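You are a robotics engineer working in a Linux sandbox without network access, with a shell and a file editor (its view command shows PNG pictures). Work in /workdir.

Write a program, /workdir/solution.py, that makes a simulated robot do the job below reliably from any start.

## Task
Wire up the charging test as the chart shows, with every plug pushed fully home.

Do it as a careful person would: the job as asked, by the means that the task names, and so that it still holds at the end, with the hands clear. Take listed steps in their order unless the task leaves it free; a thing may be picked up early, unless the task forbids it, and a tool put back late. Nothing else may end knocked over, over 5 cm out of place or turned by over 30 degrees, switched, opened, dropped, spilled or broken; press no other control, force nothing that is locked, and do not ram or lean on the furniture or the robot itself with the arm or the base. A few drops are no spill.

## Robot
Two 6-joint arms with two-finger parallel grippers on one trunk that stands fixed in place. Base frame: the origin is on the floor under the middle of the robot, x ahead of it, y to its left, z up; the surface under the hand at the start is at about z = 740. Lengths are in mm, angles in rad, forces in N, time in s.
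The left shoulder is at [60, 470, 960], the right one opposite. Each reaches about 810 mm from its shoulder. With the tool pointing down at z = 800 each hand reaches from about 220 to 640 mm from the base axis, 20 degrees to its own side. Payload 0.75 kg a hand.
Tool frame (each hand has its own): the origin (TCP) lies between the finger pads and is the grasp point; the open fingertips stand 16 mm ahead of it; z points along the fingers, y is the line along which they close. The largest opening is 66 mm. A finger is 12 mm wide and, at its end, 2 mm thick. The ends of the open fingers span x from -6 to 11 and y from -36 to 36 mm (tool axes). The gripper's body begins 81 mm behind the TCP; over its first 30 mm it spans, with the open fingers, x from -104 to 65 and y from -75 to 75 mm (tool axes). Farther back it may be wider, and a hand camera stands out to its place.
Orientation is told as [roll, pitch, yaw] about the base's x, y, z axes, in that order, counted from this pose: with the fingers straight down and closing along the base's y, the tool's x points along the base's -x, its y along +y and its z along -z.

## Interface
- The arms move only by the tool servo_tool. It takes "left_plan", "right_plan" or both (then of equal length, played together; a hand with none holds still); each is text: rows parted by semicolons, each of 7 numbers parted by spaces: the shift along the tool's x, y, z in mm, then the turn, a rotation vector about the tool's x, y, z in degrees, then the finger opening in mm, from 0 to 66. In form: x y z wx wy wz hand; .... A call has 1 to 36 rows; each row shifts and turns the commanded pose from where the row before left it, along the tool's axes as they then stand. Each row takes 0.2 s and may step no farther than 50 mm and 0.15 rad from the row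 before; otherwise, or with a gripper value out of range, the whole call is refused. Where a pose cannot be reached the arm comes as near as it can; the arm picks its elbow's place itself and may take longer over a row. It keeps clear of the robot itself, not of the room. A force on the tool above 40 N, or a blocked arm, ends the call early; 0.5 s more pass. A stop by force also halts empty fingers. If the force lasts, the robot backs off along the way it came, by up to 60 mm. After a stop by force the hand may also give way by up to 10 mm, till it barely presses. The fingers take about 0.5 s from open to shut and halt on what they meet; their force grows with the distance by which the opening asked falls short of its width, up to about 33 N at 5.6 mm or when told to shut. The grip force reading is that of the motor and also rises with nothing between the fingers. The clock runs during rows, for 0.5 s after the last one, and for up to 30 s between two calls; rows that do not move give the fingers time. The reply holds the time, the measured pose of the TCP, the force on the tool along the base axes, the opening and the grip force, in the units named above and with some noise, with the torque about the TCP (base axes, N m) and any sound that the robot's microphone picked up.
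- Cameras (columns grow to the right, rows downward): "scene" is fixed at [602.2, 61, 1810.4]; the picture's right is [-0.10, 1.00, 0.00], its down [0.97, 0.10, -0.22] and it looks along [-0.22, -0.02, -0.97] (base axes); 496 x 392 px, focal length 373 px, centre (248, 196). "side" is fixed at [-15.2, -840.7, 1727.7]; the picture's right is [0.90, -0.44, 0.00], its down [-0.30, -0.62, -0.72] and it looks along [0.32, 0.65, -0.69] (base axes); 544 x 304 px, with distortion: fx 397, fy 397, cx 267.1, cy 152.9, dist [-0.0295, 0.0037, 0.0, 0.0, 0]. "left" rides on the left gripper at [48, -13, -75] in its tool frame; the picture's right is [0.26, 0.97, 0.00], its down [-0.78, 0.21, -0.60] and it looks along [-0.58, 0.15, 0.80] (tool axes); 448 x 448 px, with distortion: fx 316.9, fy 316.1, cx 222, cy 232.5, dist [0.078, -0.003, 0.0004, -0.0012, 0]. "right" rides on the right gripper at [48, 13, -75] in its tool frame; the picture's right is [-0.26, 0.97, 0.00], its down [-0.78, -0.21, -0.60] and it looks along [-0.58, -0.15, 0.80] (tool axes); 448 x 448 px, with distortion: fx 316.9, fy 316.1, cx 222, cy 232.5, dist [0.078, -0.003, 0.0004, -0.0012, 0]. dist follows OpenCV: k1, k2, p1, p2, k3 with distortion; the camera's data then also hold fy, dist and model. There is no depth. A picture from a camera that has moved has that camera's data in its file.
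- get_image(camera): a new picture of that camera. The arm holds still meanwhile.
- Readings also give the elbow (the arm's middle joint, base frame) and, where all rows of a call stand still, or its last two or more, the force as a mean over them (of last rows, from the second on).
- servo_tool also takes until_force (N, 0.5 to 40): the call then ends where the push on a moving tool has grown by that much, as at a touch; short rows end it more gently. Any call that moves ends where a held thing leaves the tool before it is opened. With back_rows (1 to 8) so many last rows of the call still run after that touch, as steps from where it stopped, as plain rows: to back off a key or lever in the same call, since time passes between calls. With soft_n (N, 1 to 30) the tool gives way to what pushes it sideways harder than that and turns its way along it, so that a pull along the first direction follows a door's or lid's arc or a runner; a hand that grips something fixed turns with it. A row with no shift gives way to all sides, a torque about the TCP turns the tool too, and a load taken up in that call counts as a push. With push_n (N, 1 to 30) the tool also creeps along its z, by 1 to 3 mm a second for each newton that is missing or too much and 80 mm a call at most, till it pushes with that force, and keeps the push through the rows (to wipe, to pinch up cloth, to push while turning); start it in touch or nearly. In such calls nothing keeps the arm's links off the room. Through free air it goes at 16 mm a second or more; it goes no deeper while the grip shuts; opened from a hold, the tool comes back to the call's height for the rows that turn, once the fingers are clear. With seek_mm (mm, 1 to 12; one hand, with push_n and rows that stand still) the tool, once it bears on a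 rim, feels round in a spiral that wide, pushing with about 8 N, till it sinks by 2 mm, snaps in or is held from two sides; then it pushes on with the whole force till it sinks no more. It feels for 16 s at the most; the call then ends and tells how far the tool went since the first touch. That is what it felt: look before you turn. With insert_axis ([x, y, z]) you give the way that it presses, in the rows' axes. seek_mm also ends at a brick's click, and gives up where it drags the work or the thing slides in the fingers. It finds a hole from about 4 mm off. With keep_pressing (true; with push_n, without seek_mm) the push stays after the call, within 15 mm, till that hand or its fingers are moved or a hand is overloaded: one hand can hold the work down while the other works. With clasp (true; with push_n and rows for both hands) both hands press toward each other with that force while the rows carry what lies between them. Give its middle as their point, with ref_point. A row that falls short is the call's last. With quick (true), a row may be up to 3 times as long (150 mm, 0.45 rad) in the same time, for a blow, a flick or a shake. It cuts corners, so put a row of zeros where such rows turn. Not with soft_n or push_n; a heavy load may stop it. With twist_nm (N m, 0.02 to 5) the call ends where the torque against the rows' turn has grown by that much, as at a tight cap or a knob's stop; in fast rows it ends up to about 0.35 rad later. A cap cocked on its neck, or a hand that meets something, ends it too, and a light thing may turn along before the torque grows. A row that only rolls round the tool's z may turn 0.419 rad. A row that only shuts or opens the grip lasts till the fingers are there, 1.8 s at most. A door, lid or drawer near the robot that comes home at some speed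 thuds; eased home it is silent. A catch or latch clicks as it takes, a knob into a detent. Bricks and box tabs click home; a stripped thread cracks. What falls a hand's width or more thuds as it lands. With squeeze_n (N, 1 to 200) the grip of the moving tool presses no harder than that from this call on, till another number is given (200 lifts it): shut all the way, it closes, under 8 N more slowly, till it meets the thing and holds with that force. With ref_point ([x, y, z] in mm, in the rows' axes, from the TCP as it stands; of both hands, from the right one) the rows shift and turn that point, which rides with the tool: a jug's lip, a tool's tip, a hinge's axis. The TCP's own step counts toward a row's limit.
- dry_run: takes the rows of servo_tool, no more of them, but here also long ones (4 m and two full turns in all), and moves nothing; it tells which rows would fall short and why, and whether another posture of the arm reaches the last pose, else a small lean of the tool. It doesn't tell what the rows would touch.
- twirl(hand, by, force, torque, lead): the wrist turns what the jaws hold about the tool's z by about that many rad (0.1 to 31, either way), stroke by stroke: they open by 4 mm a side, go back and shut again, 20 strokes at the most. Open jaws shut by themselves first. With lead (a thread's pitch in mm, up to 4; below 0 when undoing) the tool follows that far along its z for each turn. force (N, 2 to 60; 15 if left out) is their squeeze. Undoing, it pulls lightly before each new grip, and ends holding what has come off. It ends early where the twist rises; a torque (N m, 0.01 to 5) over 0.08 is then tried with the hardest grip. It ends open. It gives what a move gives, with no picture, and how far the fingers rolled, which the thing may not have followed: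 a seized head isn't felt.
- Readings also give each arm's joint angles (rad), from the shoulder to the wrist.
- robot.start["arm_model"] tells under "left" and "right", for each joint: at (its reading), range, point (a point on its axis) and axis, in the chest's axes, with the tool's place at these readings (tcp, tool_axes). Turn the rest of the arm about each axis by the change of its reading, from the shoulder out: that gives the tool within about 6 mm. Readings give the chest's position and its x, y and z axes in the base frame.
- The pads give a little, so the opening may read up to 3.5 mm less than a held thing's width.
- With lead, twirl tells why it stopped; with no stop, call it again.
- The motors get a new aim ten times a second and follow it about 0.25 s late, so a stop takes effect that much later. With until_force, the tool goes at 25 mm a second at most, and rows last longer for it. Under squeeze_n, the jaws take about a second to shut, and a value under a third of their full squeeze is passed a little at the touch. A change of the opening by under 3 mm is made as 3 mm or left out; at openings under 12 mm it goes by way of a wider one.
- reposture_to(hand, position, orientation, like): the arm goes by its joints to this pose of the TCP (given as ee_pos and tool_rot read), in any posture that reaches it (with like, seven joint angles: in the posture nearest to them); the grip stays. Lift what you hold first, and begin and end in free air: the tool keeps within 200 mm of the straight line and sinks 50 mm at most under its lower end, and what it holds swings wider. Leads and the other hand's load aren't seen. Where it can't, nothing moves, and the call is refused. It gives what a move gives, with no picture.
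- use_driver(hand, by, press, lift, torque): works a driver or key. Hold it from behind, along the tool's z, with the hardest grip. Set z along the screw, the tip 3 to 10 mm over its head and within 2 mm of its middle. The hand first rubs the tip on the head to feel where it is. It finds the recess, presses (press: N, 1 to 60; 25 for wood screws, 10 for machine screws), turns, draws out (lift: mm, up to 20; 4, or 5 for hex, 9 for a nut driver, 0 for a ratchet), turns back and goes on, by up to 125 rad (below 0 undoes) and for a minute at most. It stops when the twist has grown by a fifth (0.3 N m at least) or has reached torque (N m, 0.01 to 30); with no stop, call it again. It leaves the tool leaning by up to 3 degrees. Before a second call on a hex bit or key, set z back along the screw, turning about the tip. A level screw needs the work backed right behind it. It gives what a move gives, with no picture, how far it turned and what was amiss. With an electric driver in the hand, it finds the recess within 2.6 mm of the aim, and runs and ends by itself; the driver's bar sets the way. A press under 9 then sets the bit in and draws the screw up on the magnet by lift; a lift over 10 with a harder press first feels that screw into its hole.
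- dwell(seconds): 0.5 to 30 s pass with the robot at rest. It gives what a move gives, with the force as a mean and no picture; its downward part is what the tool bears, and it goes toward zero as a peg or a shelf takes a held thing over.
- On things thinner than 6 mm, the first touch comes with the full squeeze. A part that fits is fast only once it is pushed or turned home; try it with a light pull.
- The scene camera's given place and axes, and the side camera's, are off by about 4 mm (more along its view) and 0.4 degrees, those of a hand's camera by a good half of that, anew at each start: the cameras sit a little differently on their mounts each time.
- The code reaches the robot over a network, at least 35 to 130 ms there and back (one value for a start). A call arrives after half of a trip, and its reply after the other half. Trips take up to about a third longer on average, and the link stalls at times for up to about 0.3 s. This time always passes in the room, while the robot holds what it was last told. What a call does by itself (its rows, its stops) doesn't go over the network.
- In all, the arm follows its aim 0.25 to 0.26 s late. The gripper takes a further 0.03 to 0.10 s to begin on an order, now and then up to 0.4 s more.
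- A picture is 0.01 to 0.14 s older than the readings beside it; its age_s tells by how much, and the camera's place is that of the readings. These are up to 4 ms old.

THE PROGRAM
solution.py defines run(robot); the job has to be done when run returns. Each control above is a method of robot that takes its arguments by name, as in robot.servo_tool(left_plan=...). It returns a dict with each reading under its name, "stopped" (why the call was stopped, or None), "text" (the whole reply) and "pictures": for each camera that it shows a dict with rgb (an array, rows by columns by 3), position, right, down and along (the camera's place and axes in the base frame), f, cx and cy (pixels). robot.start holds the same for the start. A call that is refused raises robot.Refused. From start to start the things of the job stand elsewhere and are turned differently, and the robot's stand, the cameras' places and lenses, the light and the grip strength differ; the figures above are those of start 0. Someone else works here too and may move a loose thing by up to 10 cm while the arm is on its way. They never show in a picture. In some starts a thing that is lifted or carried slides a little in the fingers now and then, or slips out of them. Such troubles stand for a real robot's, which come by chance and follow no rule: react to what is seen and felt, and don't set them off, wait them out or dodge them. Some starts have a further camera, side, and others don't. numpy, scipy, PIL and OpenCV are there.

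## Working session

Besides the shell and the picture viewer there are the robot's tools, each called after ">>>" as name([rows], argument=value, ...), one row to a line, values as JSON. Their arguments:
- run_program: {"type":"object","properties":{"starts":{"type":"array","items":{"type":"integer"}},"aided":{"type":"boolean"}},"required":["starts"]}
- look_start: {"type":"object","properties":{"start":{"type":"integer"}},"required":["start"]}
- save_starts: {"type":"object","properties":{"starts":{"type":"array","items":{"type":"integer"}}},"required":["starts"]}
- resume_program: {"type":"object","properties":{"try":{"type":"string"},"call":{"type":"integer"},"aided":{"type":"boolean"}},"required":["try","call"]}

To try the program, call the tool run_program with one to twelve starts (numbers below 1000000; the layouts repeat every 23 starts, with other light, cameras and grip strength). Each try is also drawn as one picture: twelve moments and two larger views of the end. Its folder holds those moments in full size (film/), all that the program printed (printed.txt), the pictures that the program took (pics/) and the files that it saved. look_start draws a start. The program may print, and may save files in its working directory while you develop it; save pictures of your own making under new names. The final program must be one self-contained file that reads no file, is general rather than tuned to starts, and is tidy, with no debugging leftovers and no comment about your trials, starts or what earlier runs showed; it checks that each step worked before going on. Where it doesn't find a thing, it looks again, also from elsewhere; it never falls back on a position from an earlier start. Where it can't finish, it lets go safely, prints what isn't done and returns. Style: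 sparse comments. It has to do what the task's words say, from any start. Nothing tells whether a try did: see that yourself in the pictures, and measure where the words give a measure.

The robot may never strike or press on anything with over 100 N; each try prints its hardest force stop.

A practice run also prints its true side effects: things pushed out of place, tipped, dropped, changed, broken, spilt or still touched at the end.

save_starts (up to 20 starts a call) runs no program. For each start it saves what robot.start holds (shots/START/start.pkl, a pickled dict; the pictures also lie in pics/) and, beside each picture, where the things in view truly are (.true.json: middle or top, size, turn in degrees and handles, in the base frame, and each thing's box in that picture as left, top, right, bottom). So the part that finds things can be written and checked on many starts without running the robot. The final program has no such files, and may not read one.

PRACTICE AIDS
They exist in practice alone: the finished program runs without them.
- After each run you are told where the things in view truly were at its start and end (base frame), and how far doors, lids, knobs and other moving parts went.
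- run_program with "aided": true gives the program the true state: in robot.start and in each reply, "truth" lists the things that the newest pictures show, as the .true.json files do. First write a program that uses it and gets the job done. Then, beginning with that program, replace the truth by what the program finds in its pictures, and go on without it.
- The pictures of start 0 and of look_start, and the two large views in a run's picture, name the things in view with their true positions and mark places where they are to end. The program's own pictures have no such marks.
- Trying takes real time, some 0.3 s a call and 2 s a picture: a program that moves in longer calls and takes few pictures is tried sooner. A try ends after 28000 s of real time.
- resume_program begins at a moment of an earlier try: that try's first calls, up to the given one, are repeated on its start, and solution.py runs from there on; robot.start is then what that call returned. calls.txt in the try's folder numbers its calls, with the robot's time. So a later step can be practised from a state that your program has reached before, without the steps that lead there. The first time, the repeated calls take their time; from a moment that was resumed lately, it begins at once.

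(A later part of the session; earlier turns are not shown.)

```bash
cd /workdir && cat src/c_arm.py src/e_hand.py
```

```text
# ---------------------------------------------------------------- the robot

BENCH_Z, DECK_X, CRUISE, OPEN = 740.0, 170.0, 135.0, 66.0
BODY = np.array(list(itertools.product(np.linspace(-104, 65, 7), np.linspace(-75, 75, 9), (-81, -111))))
FINGER_HULL = np.array([a + (b - a) * u for solid in finger_solids(0.4)
                        for a, b in itertools.combinations(solid, 2) for u in (0, 0.25, 0.5, 0.75)])


def raised(pose):
    return at_height(pose, max(pose[0][2], CRUISE))


class Linkage:
    """Kinematics of one arm in the base frame: two links and a ball wrist."""
    JOINTS = [0, 1, 3, 4, 5, 6]

    def __init__(self, model, chest):
        at, points, axes, self.limits = (np.array(model[k])[self.JOINTS] for k in ("at", "point", "axis", "range"))
        self.shoulder, self.spin = chest + points[1], np.sign(axes[0, 2])
        self.axes = np.array([self.spin * EZ, EY, EY, self.spin * EZ, EY, self.spin * EZ])
        self.links = np.zeros((6, 3))
        self.links[1] = (points[2] - points[1]) @ turn(self.spin * at[0]) @ rod(EY * at[1]) * [1, 0, 1]
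        self.links[[2, 4], 2] = norm(points[4] - points[2]), norm(model["tcp"] - points[4])

    def unfold(self, q):
        p, R, points, axes = self.shoulder, np.eye(3), [], []
        for axis, link, angle in zip(self.axes, self.links, q):
            points.append(p)
            axes.append(R @ axis)
            R = R @ rod(axis * angle)
            p = p + R @ link
        return (p, R), np.array(points), np.array(axes)

    def forward(self, q):
        return self.unfold(q)[0]

    def levers(self, q):
        pose, points, axes = self.unfold(q)
        return np.cross(axes, pose[0] - points)

    def weight(self, q):
        """A measure of the torque that the arm's own weight puts on each joint."""
        (_, R), points, axes = self.unfold(q)
        masses = np.array([points[1:3].mean(0), points[[2, 4]].mean(0), points[4] + 80 * R[:, 2]])
        borne = np.arange(3) >= np.array([0, 0, 1, 2, 2, 2])[:, None]
        return (np.cross(axes[:, None], masses - points[:, None])[..., 2] * borne) @ [1, 1, 1.5] / 1000

    def postures(self, pose):
        """The joint angles that reach the pose, with the wrist bent either way."""
        upper, fore, hand = norm(self.links[[1, 2, 4]])
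        w = pose[0] - hand * pose[1][:, 2] - self.shoulder
        bend = math.atan2(self.links[1, 0], self.links[1, 2])
        elbow = math.acos(np.clip((w @ w - upper ** 2 - fore ** 2) / (2 * upper * fore), -1, 1))
        swing = math.atan2(w[1], w[0])
        dip = math.atan2(norm(w[:2]), w[2]) - math.atan2(fore * math.sin(elbow), upper + fore * math.cos(elbow))
        M = (turn(swing) @ rod(EY * (dip + elbow))).T @ pose[1]
        q = np.array([swing, dip - bend, elbow + bend, math.atan2(M[1, 2], M[0, 2]),
                      math.acos(np.clip(M[2, 2], -1, 1)), math.atan2(M[2, 1], -M[2, 0])])
        q[[0, 3, 5]] *= self.spin
        return [q, wrap(q * [1, 1, 1, 1, -1, 1] + [0, 0, 0, math.pi, 0, math.pi])]

    def room(self, q):
        """How far a posture is from joint limits, a stretched elbow and a straight wrist."""
        return min((q - self.limits[:, 0]).min(), (self.limits[:, 1] - q).min(), q[2] - 0.35, abs(q[4]) - 0.04)


class Arm:
    """Moves one arm along true poses, leading each joint by its friction."""
    # per joint: sag by weight, friction without and by weight, and the scatter of where it stops
    SAG, PLAY, LOADED, SCATTER = np.array([[0, 17.8, 17.7, 79, 35, 0], [4.7, 2.6, 5.5, 3, 1.4, 5.9],
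                                           [0, 9.4, 6.2, 5, 23, 0], [3.8, 2.8, 5.2, 9.4, 3.4, 10.7]]) / 1000
    STIFFNESS = np.array([80.0, 225.0, 225.0, 47.0, 78.0, 10.0])

    def __init__(self, cell, name, start):
        self.cell, self.name, self.side = cell, name, 1 if name == "left" else -1
        self.links, self.q = Linkage(start["arm_model"][name], np.array(start["chest position"])), np.zeros(6)
        self.read(start)
        self.opening = min(self.width, OPEN)
        self.restart()
        self.mount = chain(inverse(self.links.forward(self.q)), View(start["pictures"][name]).given)

    def read(self, reply):
        get = lambda key: np.array(reply[f"{self.name}_{key}"], float)
        pose = get("ee_pos"), Rotation.from_euler("xyz", get("tool_rot")).as_matrix() @ TOOL_DOWN
        angles = get("joint angles")[Linkage.JOINTS]
        before, self.q = self.q, min(self.links.postures(pose), key=lambda q: norm(q - angles))
        self.width, self.force = float(get("width")), get("contact_force")
        return np.abs(self.q - before).max()

    def restart(self, aim=None):
        """Takes up the robot's commanded posture: the given one, or else the one it has sagged from."""
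        self.aim = self.q + self.SAG * self.links.weight(self.q) if aim is None else aim
        self.load, self.bias, self.doubt = np.zeros(6), np.zeros(6), np.full(6, 0.008 if aim is None else 0.0015) ** 2

    def friction(self, q):
        """The middle and half the width of the band in which a joint's aim may lie without moving it."""
        weight = self.links.weight(q)
        return q + self.bias + self.SAG * weight, self.PLAY + self.LOADED * np.abs(weight)

    def pose(self):
        return self.cell.belief.tool(self, self.q)

    def postures(self, pose):
        return self.cell.belief.postures(self, pose)

    def line(self, poses, step=35.0, q=None):
        """Joint angles along straight lines through the poses."""
        q = self.q if q is None else q
        here, path = self.cell.belief.tool(self, q), []
        for pose in poses:
            d = gap(pose, here)
            count = max(1, math.ceil(max(norm(d[:3]) / step, norm(d[3:]) / 0.11)))
            for i in range(1, count + 1):
                q = q + wrap(self.postures(nudged(here, d * i / count))[int(q[4] < 0)] - q)
                path.append(q)
            here = pose
        return path

    def ease(self, poses, q=None):
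        """The least room that the joints have on the straight way through the poses."""
        path = [self.q if q is None else q, *self.line(poses, 25.0, q)]
        return min(*map(self.links.room, path[1:]), (0.9 - np.abs(np.diff(path, axis=0)).max()) / 2)

    def move(self, *poses, step=35.0, rest=0, push=0.0, ramp=0, learn=True):
        """Follows the poses. Over ramp more rows the tool builds up a push in N along x, or first drops it."""
        start, path = self.q, self.line(poses, step)
        load = self.links.levers(path[-1]) @ self.cell.belief.bench()[1][:, 0] * push / self.STIFFNESS / 1000
        middle, play = self.friction(start)
        last, lead, way, aims = start, np.clip((self.aim - self.load - middle) / play, -1, 1), np.zeros(6), []
        loads = list(np.linspace(self.load, load, ramp + 1)[1:])
        rows = [(q, self.load) for q in path] + [(path[-1], a) for a in loads] if push else \
            [(start, a) for a in loads] + [(q, load) for q in path]
        for q, extra in rows:
            moving = np.abs(q - last) > 0.0003
            way, last = np.where(moving, np.sign(q - last), way), np.where(moving, q, last)
            middle, play = self.friction(q)
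            aims.append(middle + play * np.where(way, way, lead) + extra)
        free, self.load = learn and not (push or self.load.any()), rows[-1][1]
        reply = self.send(aims, rest)
        if free and not reply["stopped"] and norm(self.force) < 14 and np.abs(self.aim - self.q).max() < 0.12:
            self.learn(way, self.q - start)
        return reply

    def learn(self, way, travel):
        """Follows the lasting part of what the joints fall short by."""
        middle, play = self.friction(self.q)
        error = self.aim - middle - way * play
        telling = (way * travel > 0.001) | (way * error > 0)
        self.doubt += 0.002 ** 2 * min(np.abs(travel).max() + 0.05, 1)
        self.doubt += telling * np.maximum(error ** 2 - 9 * (self.doubt + self.SCATTER ** 2), 0)
        gain = telling * self.doubt / (self.doubt + self.SCATTER ** 2)
        self.bias, self.doubt = np.clip(self.bias + gain * error, -0.08, 0.08), self.doubt * (1 - gain)

    def send(self, aims, rest=0):
        """Plays joint aims as rows of tool steps."""
        here, rows = self.links.forward(self.aim), []
        for aim in aims:
            goal = self.links.forward(aim)
            d = gap(goal, here)
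            count = max(1, math.ceil(max(norm(d[:3]) / 48, norm(d[3:]) / 0.14)))
            for i in range(count):
                R = nudged(here, d * i / count)[1]
                rows.append([*(R.T @ d[:3] / count), *np.degrees(R.T @ d[3:] / count), self.opening])
            here, self.aim = goal, aim
        rows += [[0] * 6 + [self.opening]] * rest
        for i in range(0, len(rows), 36):
            plan = "; ".join(" ".join(f"{v:.3f}" for v in row) for row in rows[i:i + 36])
            reply = self.cell.call("servo_tool", **{self.name + "_plan": plan})
            if reply["stopped"]:
                self.restart()
                break
        return reply

    def swing(self, q, splits=2):
        """Goes to a posture joint by joint through free air, in shorter hops if need be."""
        position, R = self.links.forward(q)
        try:
            reply = self.cell.call("reposture_to", hand=self.name, position=position.tolist(), like=np.insert(q, 2, 0).tolist(),
                                   orientation=Rotation.from_matrix(R @ TOOL_DOWN).as_euler("xyz").tolist())
            self.restart(None if reply["stopped"] else q)
        except self.cell.robot.Refused:
            log("REFUSED", splits, self.q, q)  #D
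            if not splits:
                raise Trouble("the arm finds no way to change its posture")
            halfway = (self.q + q) / 2
            halfway[4] = math.copysign(max(abs(halfway[4]), 0.3), halfway[4])
            self.swing(halfway, splits - 1)
            self.swing(q, splits - 1)

    def travel(self, pose, q=None):
        """Goes over everything on the bench to a pose, arriving in posture q."""
        way = [raised(self.pose()), raised(pose)]
        q = max(self.postures(way[1]), key=self.links.room) if q is None else q
        if self.ease(way) > 0.08 and norm(self.line(way)[-1] - q) < 0.2:
            return self.move(*way, pose, step=45, rest=1)
        if self.pose()[0][2] < CRUISE - 10:
            self.move(way[0])
        self.swing(q)
        return self.move(pose, rest=1)

    def park(self):
        pose = chain(inverse(self.cell.belief.bench()), (np.array([290, 400 * self.side, BENCH_Z + 220]), lean(0)))
        if norm(pose[0] - self.pose()[0]) > 40:
            self.opening = OPEN
            self.travel(pose, self.postures(pose)[0])

    def grip(self, opening):
        self.opening = opening
        return self.send([], 2)

    def settle(self, pose, point=PINCH, within=0.5, tries=5, axes=(1, 1, 1)):
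        """Corrects the pose till the given point of the tool is close to its place."""
        for left in range(tries, -1, -1):
            here = self.pose()
            miss = norm((pose[0] + pose[1] @ point - here[0] - here[1] @ point) * axes)
            if (miss < within and norm(gap(pose, here)[3:]) < 0.025) or not left:
                return miss
            self.move(pose)


class Belief:
    """Kalman filter for the bench, the phones, and each arm's joint offsets, camera mount and flex."""
    ROW, PHONE = slice(0, 4), slice(4, 13)
    OFFSET = {"left": slice(13, 19), "right": slice(31, 37)}
    MOUNT = {"left": slice(19, 25), "right": slice(37, 43)}
    FLEX = {"left": slice(25, 31), "right": slice(43, 49)}
    FLEXING = spread(0.45, 0.2)

    def __init__(self, row):
        arm = np.r_[np.radians([1.2, 0.8, 0.8, 3, 2, 3]), spread(0.3, 0.25), self.FLEXING]
        self.x = np.r_[row, np.zeros(45)]
        self.doubt = np.diag(np.r_[10, 10, 3, 0.02, np.tile([3, 1, 0.01], 3), arm, arm] ** 2)

    def bench(self, x=None):
        x = self.x if x is None else x
        return x[:3], turn(x[3])

    def phones(self):
        return self.x[self.PHONE].reshape(3, 3)

    def solids(self):
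        solids = SOLIDS.copy()
        solids[3:, :, 0] += self.phones()[:, :1]
        return solids

    def socket(self, name):
        _, y, part = SOCKETS[name]
        dx, dy, yaw = self.phones()[part - 1] if part else np.zeros(3)
        return np.array([dx, y + dy, SOCKET_Z - (0.2 if part else 0)]), turn(yaw)

    def tool(self, arm, q, x=None):
        x = self.x if x is None else x
        pose = nudged(arm.links.forward(q + x[self.OFFSET[arm.name]]), x[self.FLEX[arm.name]])
        return chain(inverse(self.bench(x)), pose)

    def postures(self, arm, pose):
        true = arm.links.postures(nudged(chain(self.bench(), pose), -self.x[self.FLEX[arm.name]]))
        return [q - self.x[self.OFFSET[arm.name]] for q in true]

    def mount(self, arm, x=None):
        return nudged(arm.mount, (self.x if x is None else x)[self.MOUNT[arm.name]])

    def camera(self, arm, x=None):
        return chain(self.tool(arm, arm.q, x), self.mount(arm, x))

    def travelled(self, arm, angle):
        """What a picture told about the arm's flex fades as the arm moves on."""
        i, keep = self.FLEX[arm.name], math.exp(-angle / 0.15)
        self.x[i] *= keep
        self.doubt[i] *= keep
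        self.doubt[:, i] *= keep
        self.doubt[i, i] += np.diag(self.FLEXING ** 2) * (1 - keep ** 2)

    def loosen(self, part, sigma):
        i = 1 + 3 * part + np.arange(3)
        self.doubt[i, i] += np.square(sigma)

    def motion(self, view, arm):
        """How the camera's pose follows the state."""
        view.pose = self.camera(arm)
        J = np.zeros((6, len(self.x)))
        for i in np.r_[self.ROW, self.OFFSET[arm.name], self.MOUNT[arm.name], self.FLEX[arm.name]]:
            J[:, i] = gap(self.camera(arm, self.x + np.eye(len(self.x))[i] * 1e-4), view.pose) / 1e-4
        return J

    def slopes(self, view, motion, points, parts):
        """How the pixels of landmarks follow the state: points by picture axes by state."""
        pull = view.slopes(points)
        J = np.concatenate([-pull, np.cross(pull, (points - view.pose[0])[:, None])], 2) @ motion
        for part, y in enumerate(PHONES.values(), 1):
            i, j = parts == part, 1 + 3 * part
            swing = np.cross(EZ, points[i] - EY * y - [*self.phones()[part - 1, :2], 0])
            J[i, :, j:j + 2] = pull[i, :, :2]
            J[i, :, j + 2] = np.einsum("nkj,nj->nk", pull[i], swing)
        return J

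    def visible(self, view):
        points, tangents = MARKS.placed(self.phones())
        uv, normals = view.edges(points, tangents)
        ray = view.pose[0] - points
        ok = view.shows(uv) & ((unit(ray) * MARKS.facing).sum(1) > 0.12) & (-ray @ view.pose[1][:, 2] > 20)
        size = view.focal[0] / norm(ray)
        ok &= (size > 0.75) | (MARKS.part > 0) | (MARKS.weight < 1) | (MARKS.step.sum(1) > 0)
        i = np.flatnonzero(ok)
        i = i[~hidden(points[i], view.pose[0], self.solids())]
< truncated lines 308-459 >
....upright() else 7)
            dx, dy, _ = plug.cord[steps - 2] - plug.cord[steps + 2]
            spot = np.r_[plug.cord[steps, :2], 3.3], turn(math.atan2(dy, dx))
            self.pose = chain(inverse(plug.level()), chain(spot, self.pose))
        self.how = tilt, flip, along, space, steps  #D

    def tool(self):
        return chain(self.plug.level(), self.pose)

    def among(self, surroundings):
        self.mess = surroundings.in_jaws(self.tool(), self.width, self.opening)
        self.cost += 1.5 * self.mess

    def headroom(self, pose):
        """How high the plug may be raised over a pose without tugging at its other end; None if it is too far off."""
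        mate, reach = self.plug.mate, 225 - 2.3 * self.steps
        if not (mate and mate.socket):
            return math.inf
        then, now = (norm(placed(PINCH, chain(p, self.pose))[:2] - mate.tail()[:2]) for p in (pose, self.plug.level()))
        return max(LIFT, SOCKET_Z + math.sqrt(max(reach ** 2 - then ** 2, 0))) if then < max(now + 1, reach) else None

    def fits(self, arm, pose=None):
        """Whether the arm has room to hold the plug so at a pose, by default where it lies."""
        tool = chain(pose or self.plug.level(), self.pose)
        return max(map(arm.links.room, arm.postures(tool))) > 0.06 and arm.cell.clear(arm, tool, self.opening, self.plug.socket)


class Landing:
    """How the hanging end of a hoisted lead comes to lie as the held end is brought down to a pose.

    It is let down behind that pose, on the side to which the cord curls, and then tips over flat.
    """

    def __init__(self, kind, pose, side, back, aside):
        self.aim = placed(np.array([-back, side * aside, 0]), pose)
        place = placed(np.array([-0.9 * back - 8, side * (0.85 * aside - 8), 0]), pose)
        yaw = side * math.radians(10 + 0.42 * back + 0.35 * max(70 - aside, 0))
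        self.plug = Plug(kind, (np.r_[place[:2], PLUGS[kind][0][2]], pose[1] @ turn(yaw)))


class Way:
    """One arm's way to take a plug, slide it out and bring it to a goal, with the wrist bent to one side."""

    def __init__(self, arm, grasp, bend, out, goal):
        self.arm, self.grasp, self.bend, self.out, self.cost = arm, grasp, bend, out, math.inf
        self.goal = goal[0] + EZ * 2.5 * abs(grasp.roll), goal[1] @ rod(EX * grasp.roll)
        self.before = shifted(self.goal, -EX * (STAND_OFF + 3) * (goal[0][2] > 20))
        start, lifted = backed(grasp.tool(), 40), self.tools(out, at_height(out, LIFT))
        self.posture = arm.postures(raised(start))[bend]
        ease = self.ease(self.tools(at_height(self.before, LIFT), self.goal))
        ease = ease > 0.06 and min(ease, self.ease([raised(start), start, grasp.tool(), *lifted]))
        if ease > 0.06 and all(grasp.headroom(pose) and grasp.fits(arm, shifted(pose, EZ * z))
                               for z in (0, 15, 30) for pose in (self.goal, out)):
            self.cost = grasp.cost + 20 * max(0, 0.25 - ease)

    def tools(self, *poses):
        return [chain(pose, self.grasp.pose) for pose in poses]

    def ease(self, tools):
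        postures = [self.arm.postures(tool)[self.bend] for tool in tools]
        room = min(map(self.arm.links.room, postures))
        return room if room < 0.06 else min(room, self.arm.ease(tools[1:], postures[0]))

    def carries(self):
        """Routes that keep the cord off the bench as far as its length allows."""
        for top in (150, 105, LIFT):
            yield [at_height(pose, min(top, self.grasp.headroom(self.goal if i else pose))) for i, pose in enumerate((self.out, self.before))]

    def hoists(self, landing):
        """Routes that raise the lead till it hangs, if possible over its other end, and let it down again."""
        x, y, _ = self.grasp.plug.mate.pose[0]
        for share, pitch, yaw in itertools.product((1, 0.6, 0), (0, 0.5), (0, -0.45, 0.45)):
            R = turn(yaw * self.arm.side)
            places = landing.aim[:2] + np.outer([share, 0], [min(x, -130), y] - landing.aim[:2])
            tops = [(np.r_[place, HOIST + 45 * pitch] + R[:, 0] * (55 - 28 * pitch), R @ rod(-EY * pitch)) for place in places]
            yield [*tops, at_height(self.before, 40)]

    def route(self, landing=None):
        """The poses through the air on the first route that the arm can follow, or None."""
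        routes = self.hoists(landing) if landing else self.carries()
        return next((via for via in routes if self.ease(self.tools(at_height(self.out, LIFT), *via, self.goal)) > 0.06), None)


def holders(cell, grasps):
    """The arms and grasps that can take a plug where it lies, the best first."""
    return [(arm, grasp) for grasp in sorted(grasps, key=lambda grasp: grasp.cost) for arm in cell.arms.values() if grasp.fits(arm)]


def find_ways(options, goal, outs=None):
    """A way for each arm, style of grasp and bend of the wrist, the cheapest first; outs are (cost, pose) to lift from."""
    found, done = [], set()
    for arm, grasp in options:
        if (arm, grasp.style) not in done and grasp.headroom(goal) and grasp.fits(arm, goal):
            done.add((arm, grasp.style))
            for bend in (0, 1):
                for extra, out in outs or [(0, grasp.plug.level())]:
                    way = Way(arm, grasp, bend, out, goal)
                    if way.cost < math.inf:
                        way.cost += extra / (1 + grasp.steps / 8)
                        found.append(way)
                        break
    return sorted(found, key=lambda way: way.cost)


def ways_out(plug, surroundings):
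    """Poses to slide a plug to before it is lifted, with a cost for what lies over it there."""
    start, outs = plug.level(), []
    for slide in [0 * EX] + [-unit(start[1][:, 0] + EX * k) * far for k in (0, 1.5) for far in (28, 50, 75)]:
        pose = shifted(start, slide + EZ * 2 * slide.any())
        outs.append((0.6 * surroundings.over(plug, pose) + 0.04 * norm(slide), pose))
    return sorted(outs, key=lambda out: out[0])


class Hold:
    """A plug in a hand; held is its pose in the tool frame."""

    def __init__(self, arm, grasp, held):
        self.cell, self.arm, self.plug, self.width, self.held = arm.cell, arm, grasp.plug, grasp.width, held
        self.reach, self.pops = self.plug.half[0] + self.plug.nose, self.cell.pops

    def pose(self):
        return chain(self.arm.pose(), self.held)

    def tool(self, pose):
        return chain(pose, inverse(self.held))

    def lost(self):
        return self.arm.width < self.width - 4.5

    def move(self, *poses, **how):
        reply = self.arm.move(*map(self.tool, poses), **how)
        if self.lost():
            raise Trouble("the plug slipped out of the fingers")
        return reply

    def carry(self, *poses, step, rest=1):
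        self.move(*poses, step=step, rest=rest)
        if self.cell.pops > self.pops:
            raise Trouble("another plug was pulled out")

    def look(self, mm=0.0, degrees=()):
        """Finds where the hand is against the devices and, within that play, how the plug lies in the fingers."""
        view, pose = self.cell.frame(self.arm, self.cell.picture(self.arm.name)), self.pose()
        if mm:
            pose = self.refit(view, pose, spread(mm, degrees))
            self.held = chain(inverse(self.arm.pose()), pose)
        view.cover(plug_corners(self.plug.kind, pose), 3)
        self.cell.absorb(view, self.arm)

    def refit(self, view, before, play):
        R = np.kron(np.eye(2), before[1])

        def fit(sigma, reaches):
            return fit_plug(view, self.plug.kind, before, R @ np.diag(sigma ** 2) @ R.T, reaches)[::2]

        pose, share = fit(play, (6, 4, 3, 2, 2))
        log("   hand %.2f" % share, show(gap(pose, before)), "w", self.arm.width)  #D
        if share < 0.7:
            slid = fit(spread([4, 0.5, 2], [2, 8, 2]), (22, 14, 8, 4, 2, 2))
            log("   wide %.2f" % slid[1], show(gap(slid[0], before)))  #D
            if slid[1] > max(share + 0.2, 0.85 if self.plug.kind == "round" and share > 0.35 else 0.55):
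                pose, share = slid
        snap(view, "hand", [plug_outline(view, self.plug.kind, pose)[0]])  #D
        if share < 0.35:
            raise Trouble("the plug cannot be made out in the fingers")
        return pose

    def facing(self, socket, depth, aside=np.zeros(3)):
        """The plug's pose with its tip that deep in a socket."""
        return chain(self.cell.belief.socket(socket), (EX * (depth - self.reach) + aside, np.eye(3)))

    def tip(self, socket):
        """Where the tip is in the socket's frame."""
        return chain(inverse(self.cell.belief.socket(socket)), chain(self.pose(), (EX * self.reach, np.eye(3))))[0]

    def back_phone(self, socket, aside):
        """Slides a phone that sits forward in its cradle against the back stop."""
        belief, part = self.cell.belief, SOCKETS[socket][2]
        if part and belief.phones()[part - 1, 0] < -2:
            log("back phone", belief.phones()[part - 1])  #D
            self.move(self.facing(socket, -4, aside))
            self.move(self.facing(socket, 0, aside), step=1.5, push=3, ramp=2)
            belief.x[1 + 3 * part] = 0
            belief.loosen(part, [1.5, 0.5, 0.005])
            self.move(self.facing(socket, 0, aside), step=2.5, push=5, ramp=2)
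            log("backed", self.tip(socket))  #D
            self.move(self.facing(socket, -7), step=4, ramp=2)
            self.look()

    def touch(self, socket, aside):
        """Lines the tip up just before the socket and goes on, without a push, till it is held back."""
        tip = placed(EX * self.reach, self.held)
        self.arm.settle(self.tool(self.facing(socket, -3.5, aside)), tip, 0.7, 3, (0.25, 1, 1))
        log("  lined", self.tip(socket) - aside)  #D
        for depth in (2.0, 5.0, 8.0):
            self.move(self.facing(socket, depth, aside), step=1.2, learn=False)
            log("  touch", depth, self.tip(socket) - aside, self.arm.force)  #D
            if self.tip(socket)[0] - aside[0] < depth - 0.8:
                break

    def press(self, socket, inside=False):
        """Pushes harder for as long as the plug goes in; tells whether it seems to be home."""
        snaps, depths = self.cell.snaps, []
        for force in (10, 15, 19, 23, 27, 31):
            reply = self.move(shifted(self.pose(), EX * 0.8), push=force, ramp=3 if force == 10 else 2)
            depths.append(self.tip(socket)[0])
            log("   press", force, self.tip(socket), self.arm.force)  #D
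            if self.cell.snaps > snaps:
                return True
            if reply["stopped"] or force >= 19 and not inside and depths[-1] < depths[0] + 0.06 * force - 0.25:
                break
        return depths[-1] > max(depths[0] + 4, self.plug.nose - 1)

    def insert(self, socket):
        """Sets the tip on the socket and pushes the plug home; after a miss it backs off and aims anew.

        Pictures tell least about the plug's distance from the camera; the depth at which a miss ends makes up for that.
        """
        beyond, snaps, black = 0.0, self.cell.snaps, self.plug.kind == "round"
        for attempt, aim in enumerate(pairs(0, 0, 0, 0, 0, -1, 0, 1, 1.2, 0, -1.2, 0, 0, -2, 0, 2)):
            if not attempt or black:
                self.move(self.facing(socket, -STAND_OFF), step=25, ramp=2 * self.arm.load.any(), rest=1)
                self.look(0.5, [1, 2, 1])
            self.move(self.facing(socket, -15), self.facing(socket, -7), step=8, ramp=2 * self.arm.load.any())
            self.look(0.3 * (not black), [0.5, 1.5, 0.5])
            tool = self.tool(self.facing(socket, self.plug.nose - 2 + beyond))
            if self.arm.ease([tool]) < 0.02 or not self.cell.clear(self.arm, tool, self.width, socket):
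                raise Trouble("the plug sits askew in the fingers")
            sight = placed(EX * self.reach, self.pose()) - self.cell.belief.camera(self.arm)[0]
            aside = np.r_[0, aim] + beyond * EX + np.clip(0.7 * beyond * sight / sight[0], -2.5, 2.5) * [0, 1, 1]
            self.back_phone(socket, aside)
            self.touch(socket, aside)
            log("  tap aim", aside)  #D
            if self.cell.snaps > snaps or self.press(socket):
                return
            beyond += (np.clip(self.tip(socket)[0] - 1.3, -4, 7) - beyond) / (attempt + 1) ** 0.5
        raise Trouble("the plug does not go in")

    def pull(self):
        """Pulls the plug out of its socket."""
        for force in (12, 15, 18, 22, 27):
            self.move(shifted(self.pose(), -EX * 2), push=-force, ramp=2)
            if self.cell.pops > self.pops or self.tip(self.plug.socket)[0] < -3:
                self.cell.seated.discard(self.plug.socket)
                self.move(self.facing(self.plug.socket, -STAND_OFF), step=12, ramp=2)
                self.pops = self.cell.pops
                return
        self.release()
        raise Trouble("the plug does not come out")

    def release(self):
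        """Drops the push, opens the fingers and draws them back."""
        arm = self.arm
        if arm.load.any():
            arm.move(arm.pose(), ramp=4)
        arm.grip(self.width + 11)
        arm.move(backed(arm.pose(), 36), step=12, rest=1)

    def lay(self, pose):
        self.move(shifted(pose, EZ * 8), step=20)
        self.move(shifted(pose, EZ * 1.5), step=3)
        self.release()


def pinch(arm, grasp):
    """Closes in along the fingers on a plug that has just been seen, and shuts them."""
    cell, plug, take = arm.cell, grasp.plug, grasp.tool()
    arm.settle(backed(take, 13), within=1.8, tries=3)
    arm.move(shifted(take, EZ * 2.5), step=3)
    arm.settle(shifted(take, EZ * 2.5), within=1.4, tries=2, axes=(1, 1, 0.4))
    arm.move(take, step=1.3, learn=False)
    if placed(PINCH, arm.pose())[2] > placed(PINCH, take)[2] + 1.2 and arm.force[2] < 9:
        arm.move(shifted(take, -EZ * 0.7), learn=False)
    miss, held = np.abs(placed(PINCH, chain(inverse(take), arm.pose())) - PINCH), inverse(grasp.pose)
    if norm(miss * [1, 0.8, 1]) > 5:
        raise Trouble("the fingers did not come down around the plug")
    if not grasp.steps:
        view, R = cell.frame(arm, cell.picture(arm.name)), np.kron(np.eye(2), plug.level()[1])
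        doubt = R @ np.diag(spread([1.2, 1.2, 0.7], [1, 0.5, 2]) ** 2) @ R.T
        pose, _, share = fit_plug(view, plug.kind, plug.pose, doubt, (7, 4, 3, 2, 2))
        log("  at miss %.1f share %.2f" % (norm(miss), share), show(gap(pose, plug.pose)), show(gap(arm.pose(), take)), arm.force)  #D
        snap(view, "at", [plug_outline(view, plug.kind, pose)[0]])  #D
        if share < 0.3:
            raise Trouble("the plug is not between the fingers")
        place, R = chain(inverse(arm.pose()), (pose[0], turn(heading(pose[1]))))
        held = place * [1, 0, 1], rod(EY * unrod(R @ held[1].T)[1]) @ held[1]
    arm.grip(0)
    log("  width", arm.width, grasp.width)  #D
    return Hold(arm, grasp, held)
```

```bash
cd /workdir && sed -n 300,440p src/c_arm.py; echo ------; sed -n 1,40p src/e_hand.py
```

```text
        points, tangents = MARKS.placed(self.phones())
        uv, normals = view.edges(points, tangents)
        ray = view.pose[0] - points
        ok = view.shows(uv) & ((unit(ray) * MARKS.facing).sum(1) > 0.12) & (-ray @ view.pose[1][:, 2] > 20)
        size = view.focal[0] / norm(ray)
        ok &= (size > 0.75) | (MARKS.part > 0) | (MARKS.weight < 1) | (MARKS.step.sum(1) > 0)
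        i = np.flatnonzero(ok)
        i = i[~hidden(points[i], view.pose[0], self.solids())]
        return i, points[i], uv[i], normals[i]

    def follow_phones(self, view):
        """Looks for each phone along its cradle; tells whether one has slid."""
        field, i, slid = view.gradients(), self.visible(view)[0], False
        points, tangents = MARKS.placed(self.phones())
        for part in (1, 2, 3):
            own = i[MARKS.part[i] == part]
            shifts, scores = np.arange(-45, 3, 0.5) - self.phones()[part - 1, 0], []
            if len(own) < 40:
                continue
            for shift in np.r_[0, shifts]:
                uv, normals = view.edges(points[own] + EX * shift, tangents[own])
                seen = [view.sample(uv[None], field[..., k:k + 3])[0] * normals[:, k // 3, None] for k in (0, 3)]
                scores.append((sum(seen) * MARKS.step[own]).sum(1) @ (np.abs(tangents[own, 1]) * view.shows(uv)))
            shift = shifts[np.argmax(scores[1:])]
            if abs(shift) > 1.5 and max(scores) > 1.3 * max(scores[0], 2):
                self.x[1 + 3 * part] += shift
                self.loosen(part, [1.5, 0.5, 0.005])
                log("PHONE", part, len(own), shift, scores[0], max(scores))  #D
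                slid = True
        return slid

    def absorb(self, view, arm):
        """Fits the landmarks to a picture; returns the share of them that was found."""
        first, prior = self.x.copy(), np.linalg.inv(self.doubt)
        motion = self.motion(view, arm)

        def update(J, error, weight):
            H = J.T @ (J * weight[:, None]) + prior
            return H, np.linalg.solve(H, J.T @ (weight * error) - prior @ (self.x - first))

        i, points, uv, normals = self.visible(view)
        if len(i) < 20:
            return 0.0
        J = self.slopes(view, motion, points, MARKS.part[i])
        blur = np.sqrt(np.median(np.einsum("nkj,nkj->nk", J @ self.doubt, J).max(1)))
        if blur > 3:
            wide = blur > 8
            goal = view.slide(uv, normals, MARKS.step[i], int(min(3 * blur + 8, 70)),
                              np.radians([-7.5, -5, -2.5, 0, 2.5, 5, 7.5] if wide else [0]),
                              (0.92, 0.96, 1, 1.04, 1.08) if wide else (1,))
            self.x = self.x + update(J.reshape(2 * len(i), -1), (goal - uv).ravel(), np.full(2 * len(i), 1 / len(i)))[1]
        share = 0.0
        for reach in (7, 5, 4, 3, 2, 2, 1.5) if blur > 3 else (4, 3, 2, 1.5):
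            motion = self.motion(view, arm)
            i, points, uv, normals = self.visible(view)
            if len(i) < 20:
                share = 0.0
                break
            offset, weight = view.seek(uv, normals, MARKS.step[i], reach)
            J = np.einsum("nk,nkj->nj", normals, self.slopes(view, motion, points, MARKS.part[i]))
            error, trust = offset, MARKS.weight[i] * weight * min(3, 250 / len(i))
            for _ in range(3):
                H, d = update(J, offset, robust(trust, error, reach))
                error = offset - J @ d
            self.x = self.x + d
            share = float(((np.abs(error) < 0.8) & (weight > 0.2)).mean())
        if share < 0.7: log("absorb", arm.name, "n", len(i), "blur %.1f share %.2f" % (blur, share))  #D
        if share > 0.45:
            self.doubt = np.linalg.inv(H)
        else:
            self.x = first
        view.pose = self.camera(arm)
        view.marks = i  #D
        return share


class Cell:
    """The robot with what is known about its surroundings."""

    def __init__(self, robot):
        self.robot, self.belief = robot, Belief([0, 0, BENCH_Z, 0])
        self.arms = {name: Arm(self, name, robot.start) for name in HANDS}
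        self.active, self.seated, self.snaps, self.pops = None, set(), 0, 0

    def call(self, tool, **arguments):
        reply = getattr(self.robot, tool)(**arguments)
        if "left_ee_pos" in reply:
            for arm in self.arms.values():
                self.belief.travelled(arm, arm.read(reply))
        heard = " ".join(line for line in reply["text"].splitlines() if line.startswith("heard"))
        self.snaps += "snap" in heard
        self.pops += "pop" in heard
        record(self, tool, arguments, reply)  #D
        return reply

    def picture(self, camera):
        return View(self.call("get_image", camera=camera)["pictures"][camera])

    def frame(self, arm, view):
        """Gives a hand's picture its pose and hides the fingers."""
        view.pose = self.belief.mount(arm)
        for solid in finger_solids(arm.width):
            view.cover(solid, 4)
        view.pose = self.belief.camera(arm)
        return view

    def absorb(self, view, arm):
        """Refines the calibration with a hand's picture, if it shows the devices."""
        share = self.belief.absorb(view, arm)
        if share > 0.45 and self.belief.follow_phones(view):
            share = self.belief.absorb(view, arm)
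        return share

    def look(self, arm):
        view = self.frame(arm, self.picture(arm.name))
        self.absorb(view, arm)
        return view

    def take_turn(self, arm):
        self.active = arm
        for other in self.arms.values():
            if other is not arm:
                other.park()

    def plug_in(self, socket):
        kind = SOCKETS[socket][0]
        return Plug(kind, chain(self.belief.socket(socket), (-EX * PLUGS[kind][0][0], np.eye(3))), socket=socket)

    def solids(self, without=None):
        """Boxes around the devices and the plugs that sit in them."""
        return np.array([*self.belief.solids(), *(self.plug_in(s).solid() for s in self.seated if s != without)])

    def clear(self, arm, pose, opening, without=None):
        """Whether the open hand keeps off the bench, the devices and the robot's deck."""
        fingers = placed(FINGER_HULL + np.sign(FINGER_HULL) * EY * opening / 2, pose)
        base, body = chain(self.belief.bench(), pose), placed(BODY, pose)
        wrist = backed(base, arm.links.links[4, 2])[0] - arm.links.shoulder
        return body[:, 2].min() > 5 and placed(BODY, base)[:, 0].min() > DECK_X and norm(wrist[:2]) > 150 and \
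            not within(np.r_[body, fingers], self.solids(without), 2.0).any()
------


# ---------------------------------------------------------------- handling plugs

LIFT, HOIST, STAND_OFF, CORD = 62.0, 355.0, 28.0, 4.0


class Grasp:
    """The tool's pose in the level frame of a plug that it pinches, on the body or so many steps down the cord.

    A plug that stands on its side is rolled by an angle as it is laid down, so that it falls flat.
    """

    def __init__(self, plug, tilt, flip=0, along=-2.0, space=7.0, steps=0, roll=0.0):
        R = lean(tilt, math.pi * flip)
        self.pose = np.array([along, 0, 3.9 * abs(math.sin(math.radians(tilt))) - 2.7]) - R @ PINCH, R
        self.plug, self.steps, self.width = plug, steps, CORD if steps else plug.across()
        self.opening, self.roll, self.style, self.mess = self.width + 2 * space, roll, (tilt, flip, steps), 0.0
        self.cost = 0.08 * (40 - tilt) + flip + 0.15 * abs(along + 2) + 0.3 * (7 - space)
        if steps:
            self.cost += 0.15 * steps + (3 if plug.upright() else 7)
            dx, dy, _ = plug.cord[steps - 2] - plug.cord[steps + 2]
            spot = np.r_[plug.cord[steps, :2], 3.3], turn(math.atan2(dy, dx))
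            self.pose = chain(inverse(plug.level()), chain(spot, self.pose))
        self.how = tilt, flip, along, space, steps  #D

    def tool(self):
        return chain(self.plug.level(), self.pose)

    def among(self, surroundings):
        self.mess = surroundings.in_jaws(self.tool(), self.width, self.opening)
        self.cost += 1.5 * self.mess

    def headroom(self, pose):
        """How high the plug may be raised over a pose without tugging at its other end; None if it is too far off."""
        mate, reach = self.plug.mate, 225 - 2.3 * self.steps
        if not (mate and mate.socket):
            return math.inf
        then, now = (norm(placed(PINCH, chain(p, self.pose))[:2] - mate.tail()[:2]) for p in (pose, self.plug.level()))
        return max(LIFT, SOCKET_Z + math.sqrt(max(reach ** 2 - then ** 2, 0))) if then < max(now + 1, reach) else None
```

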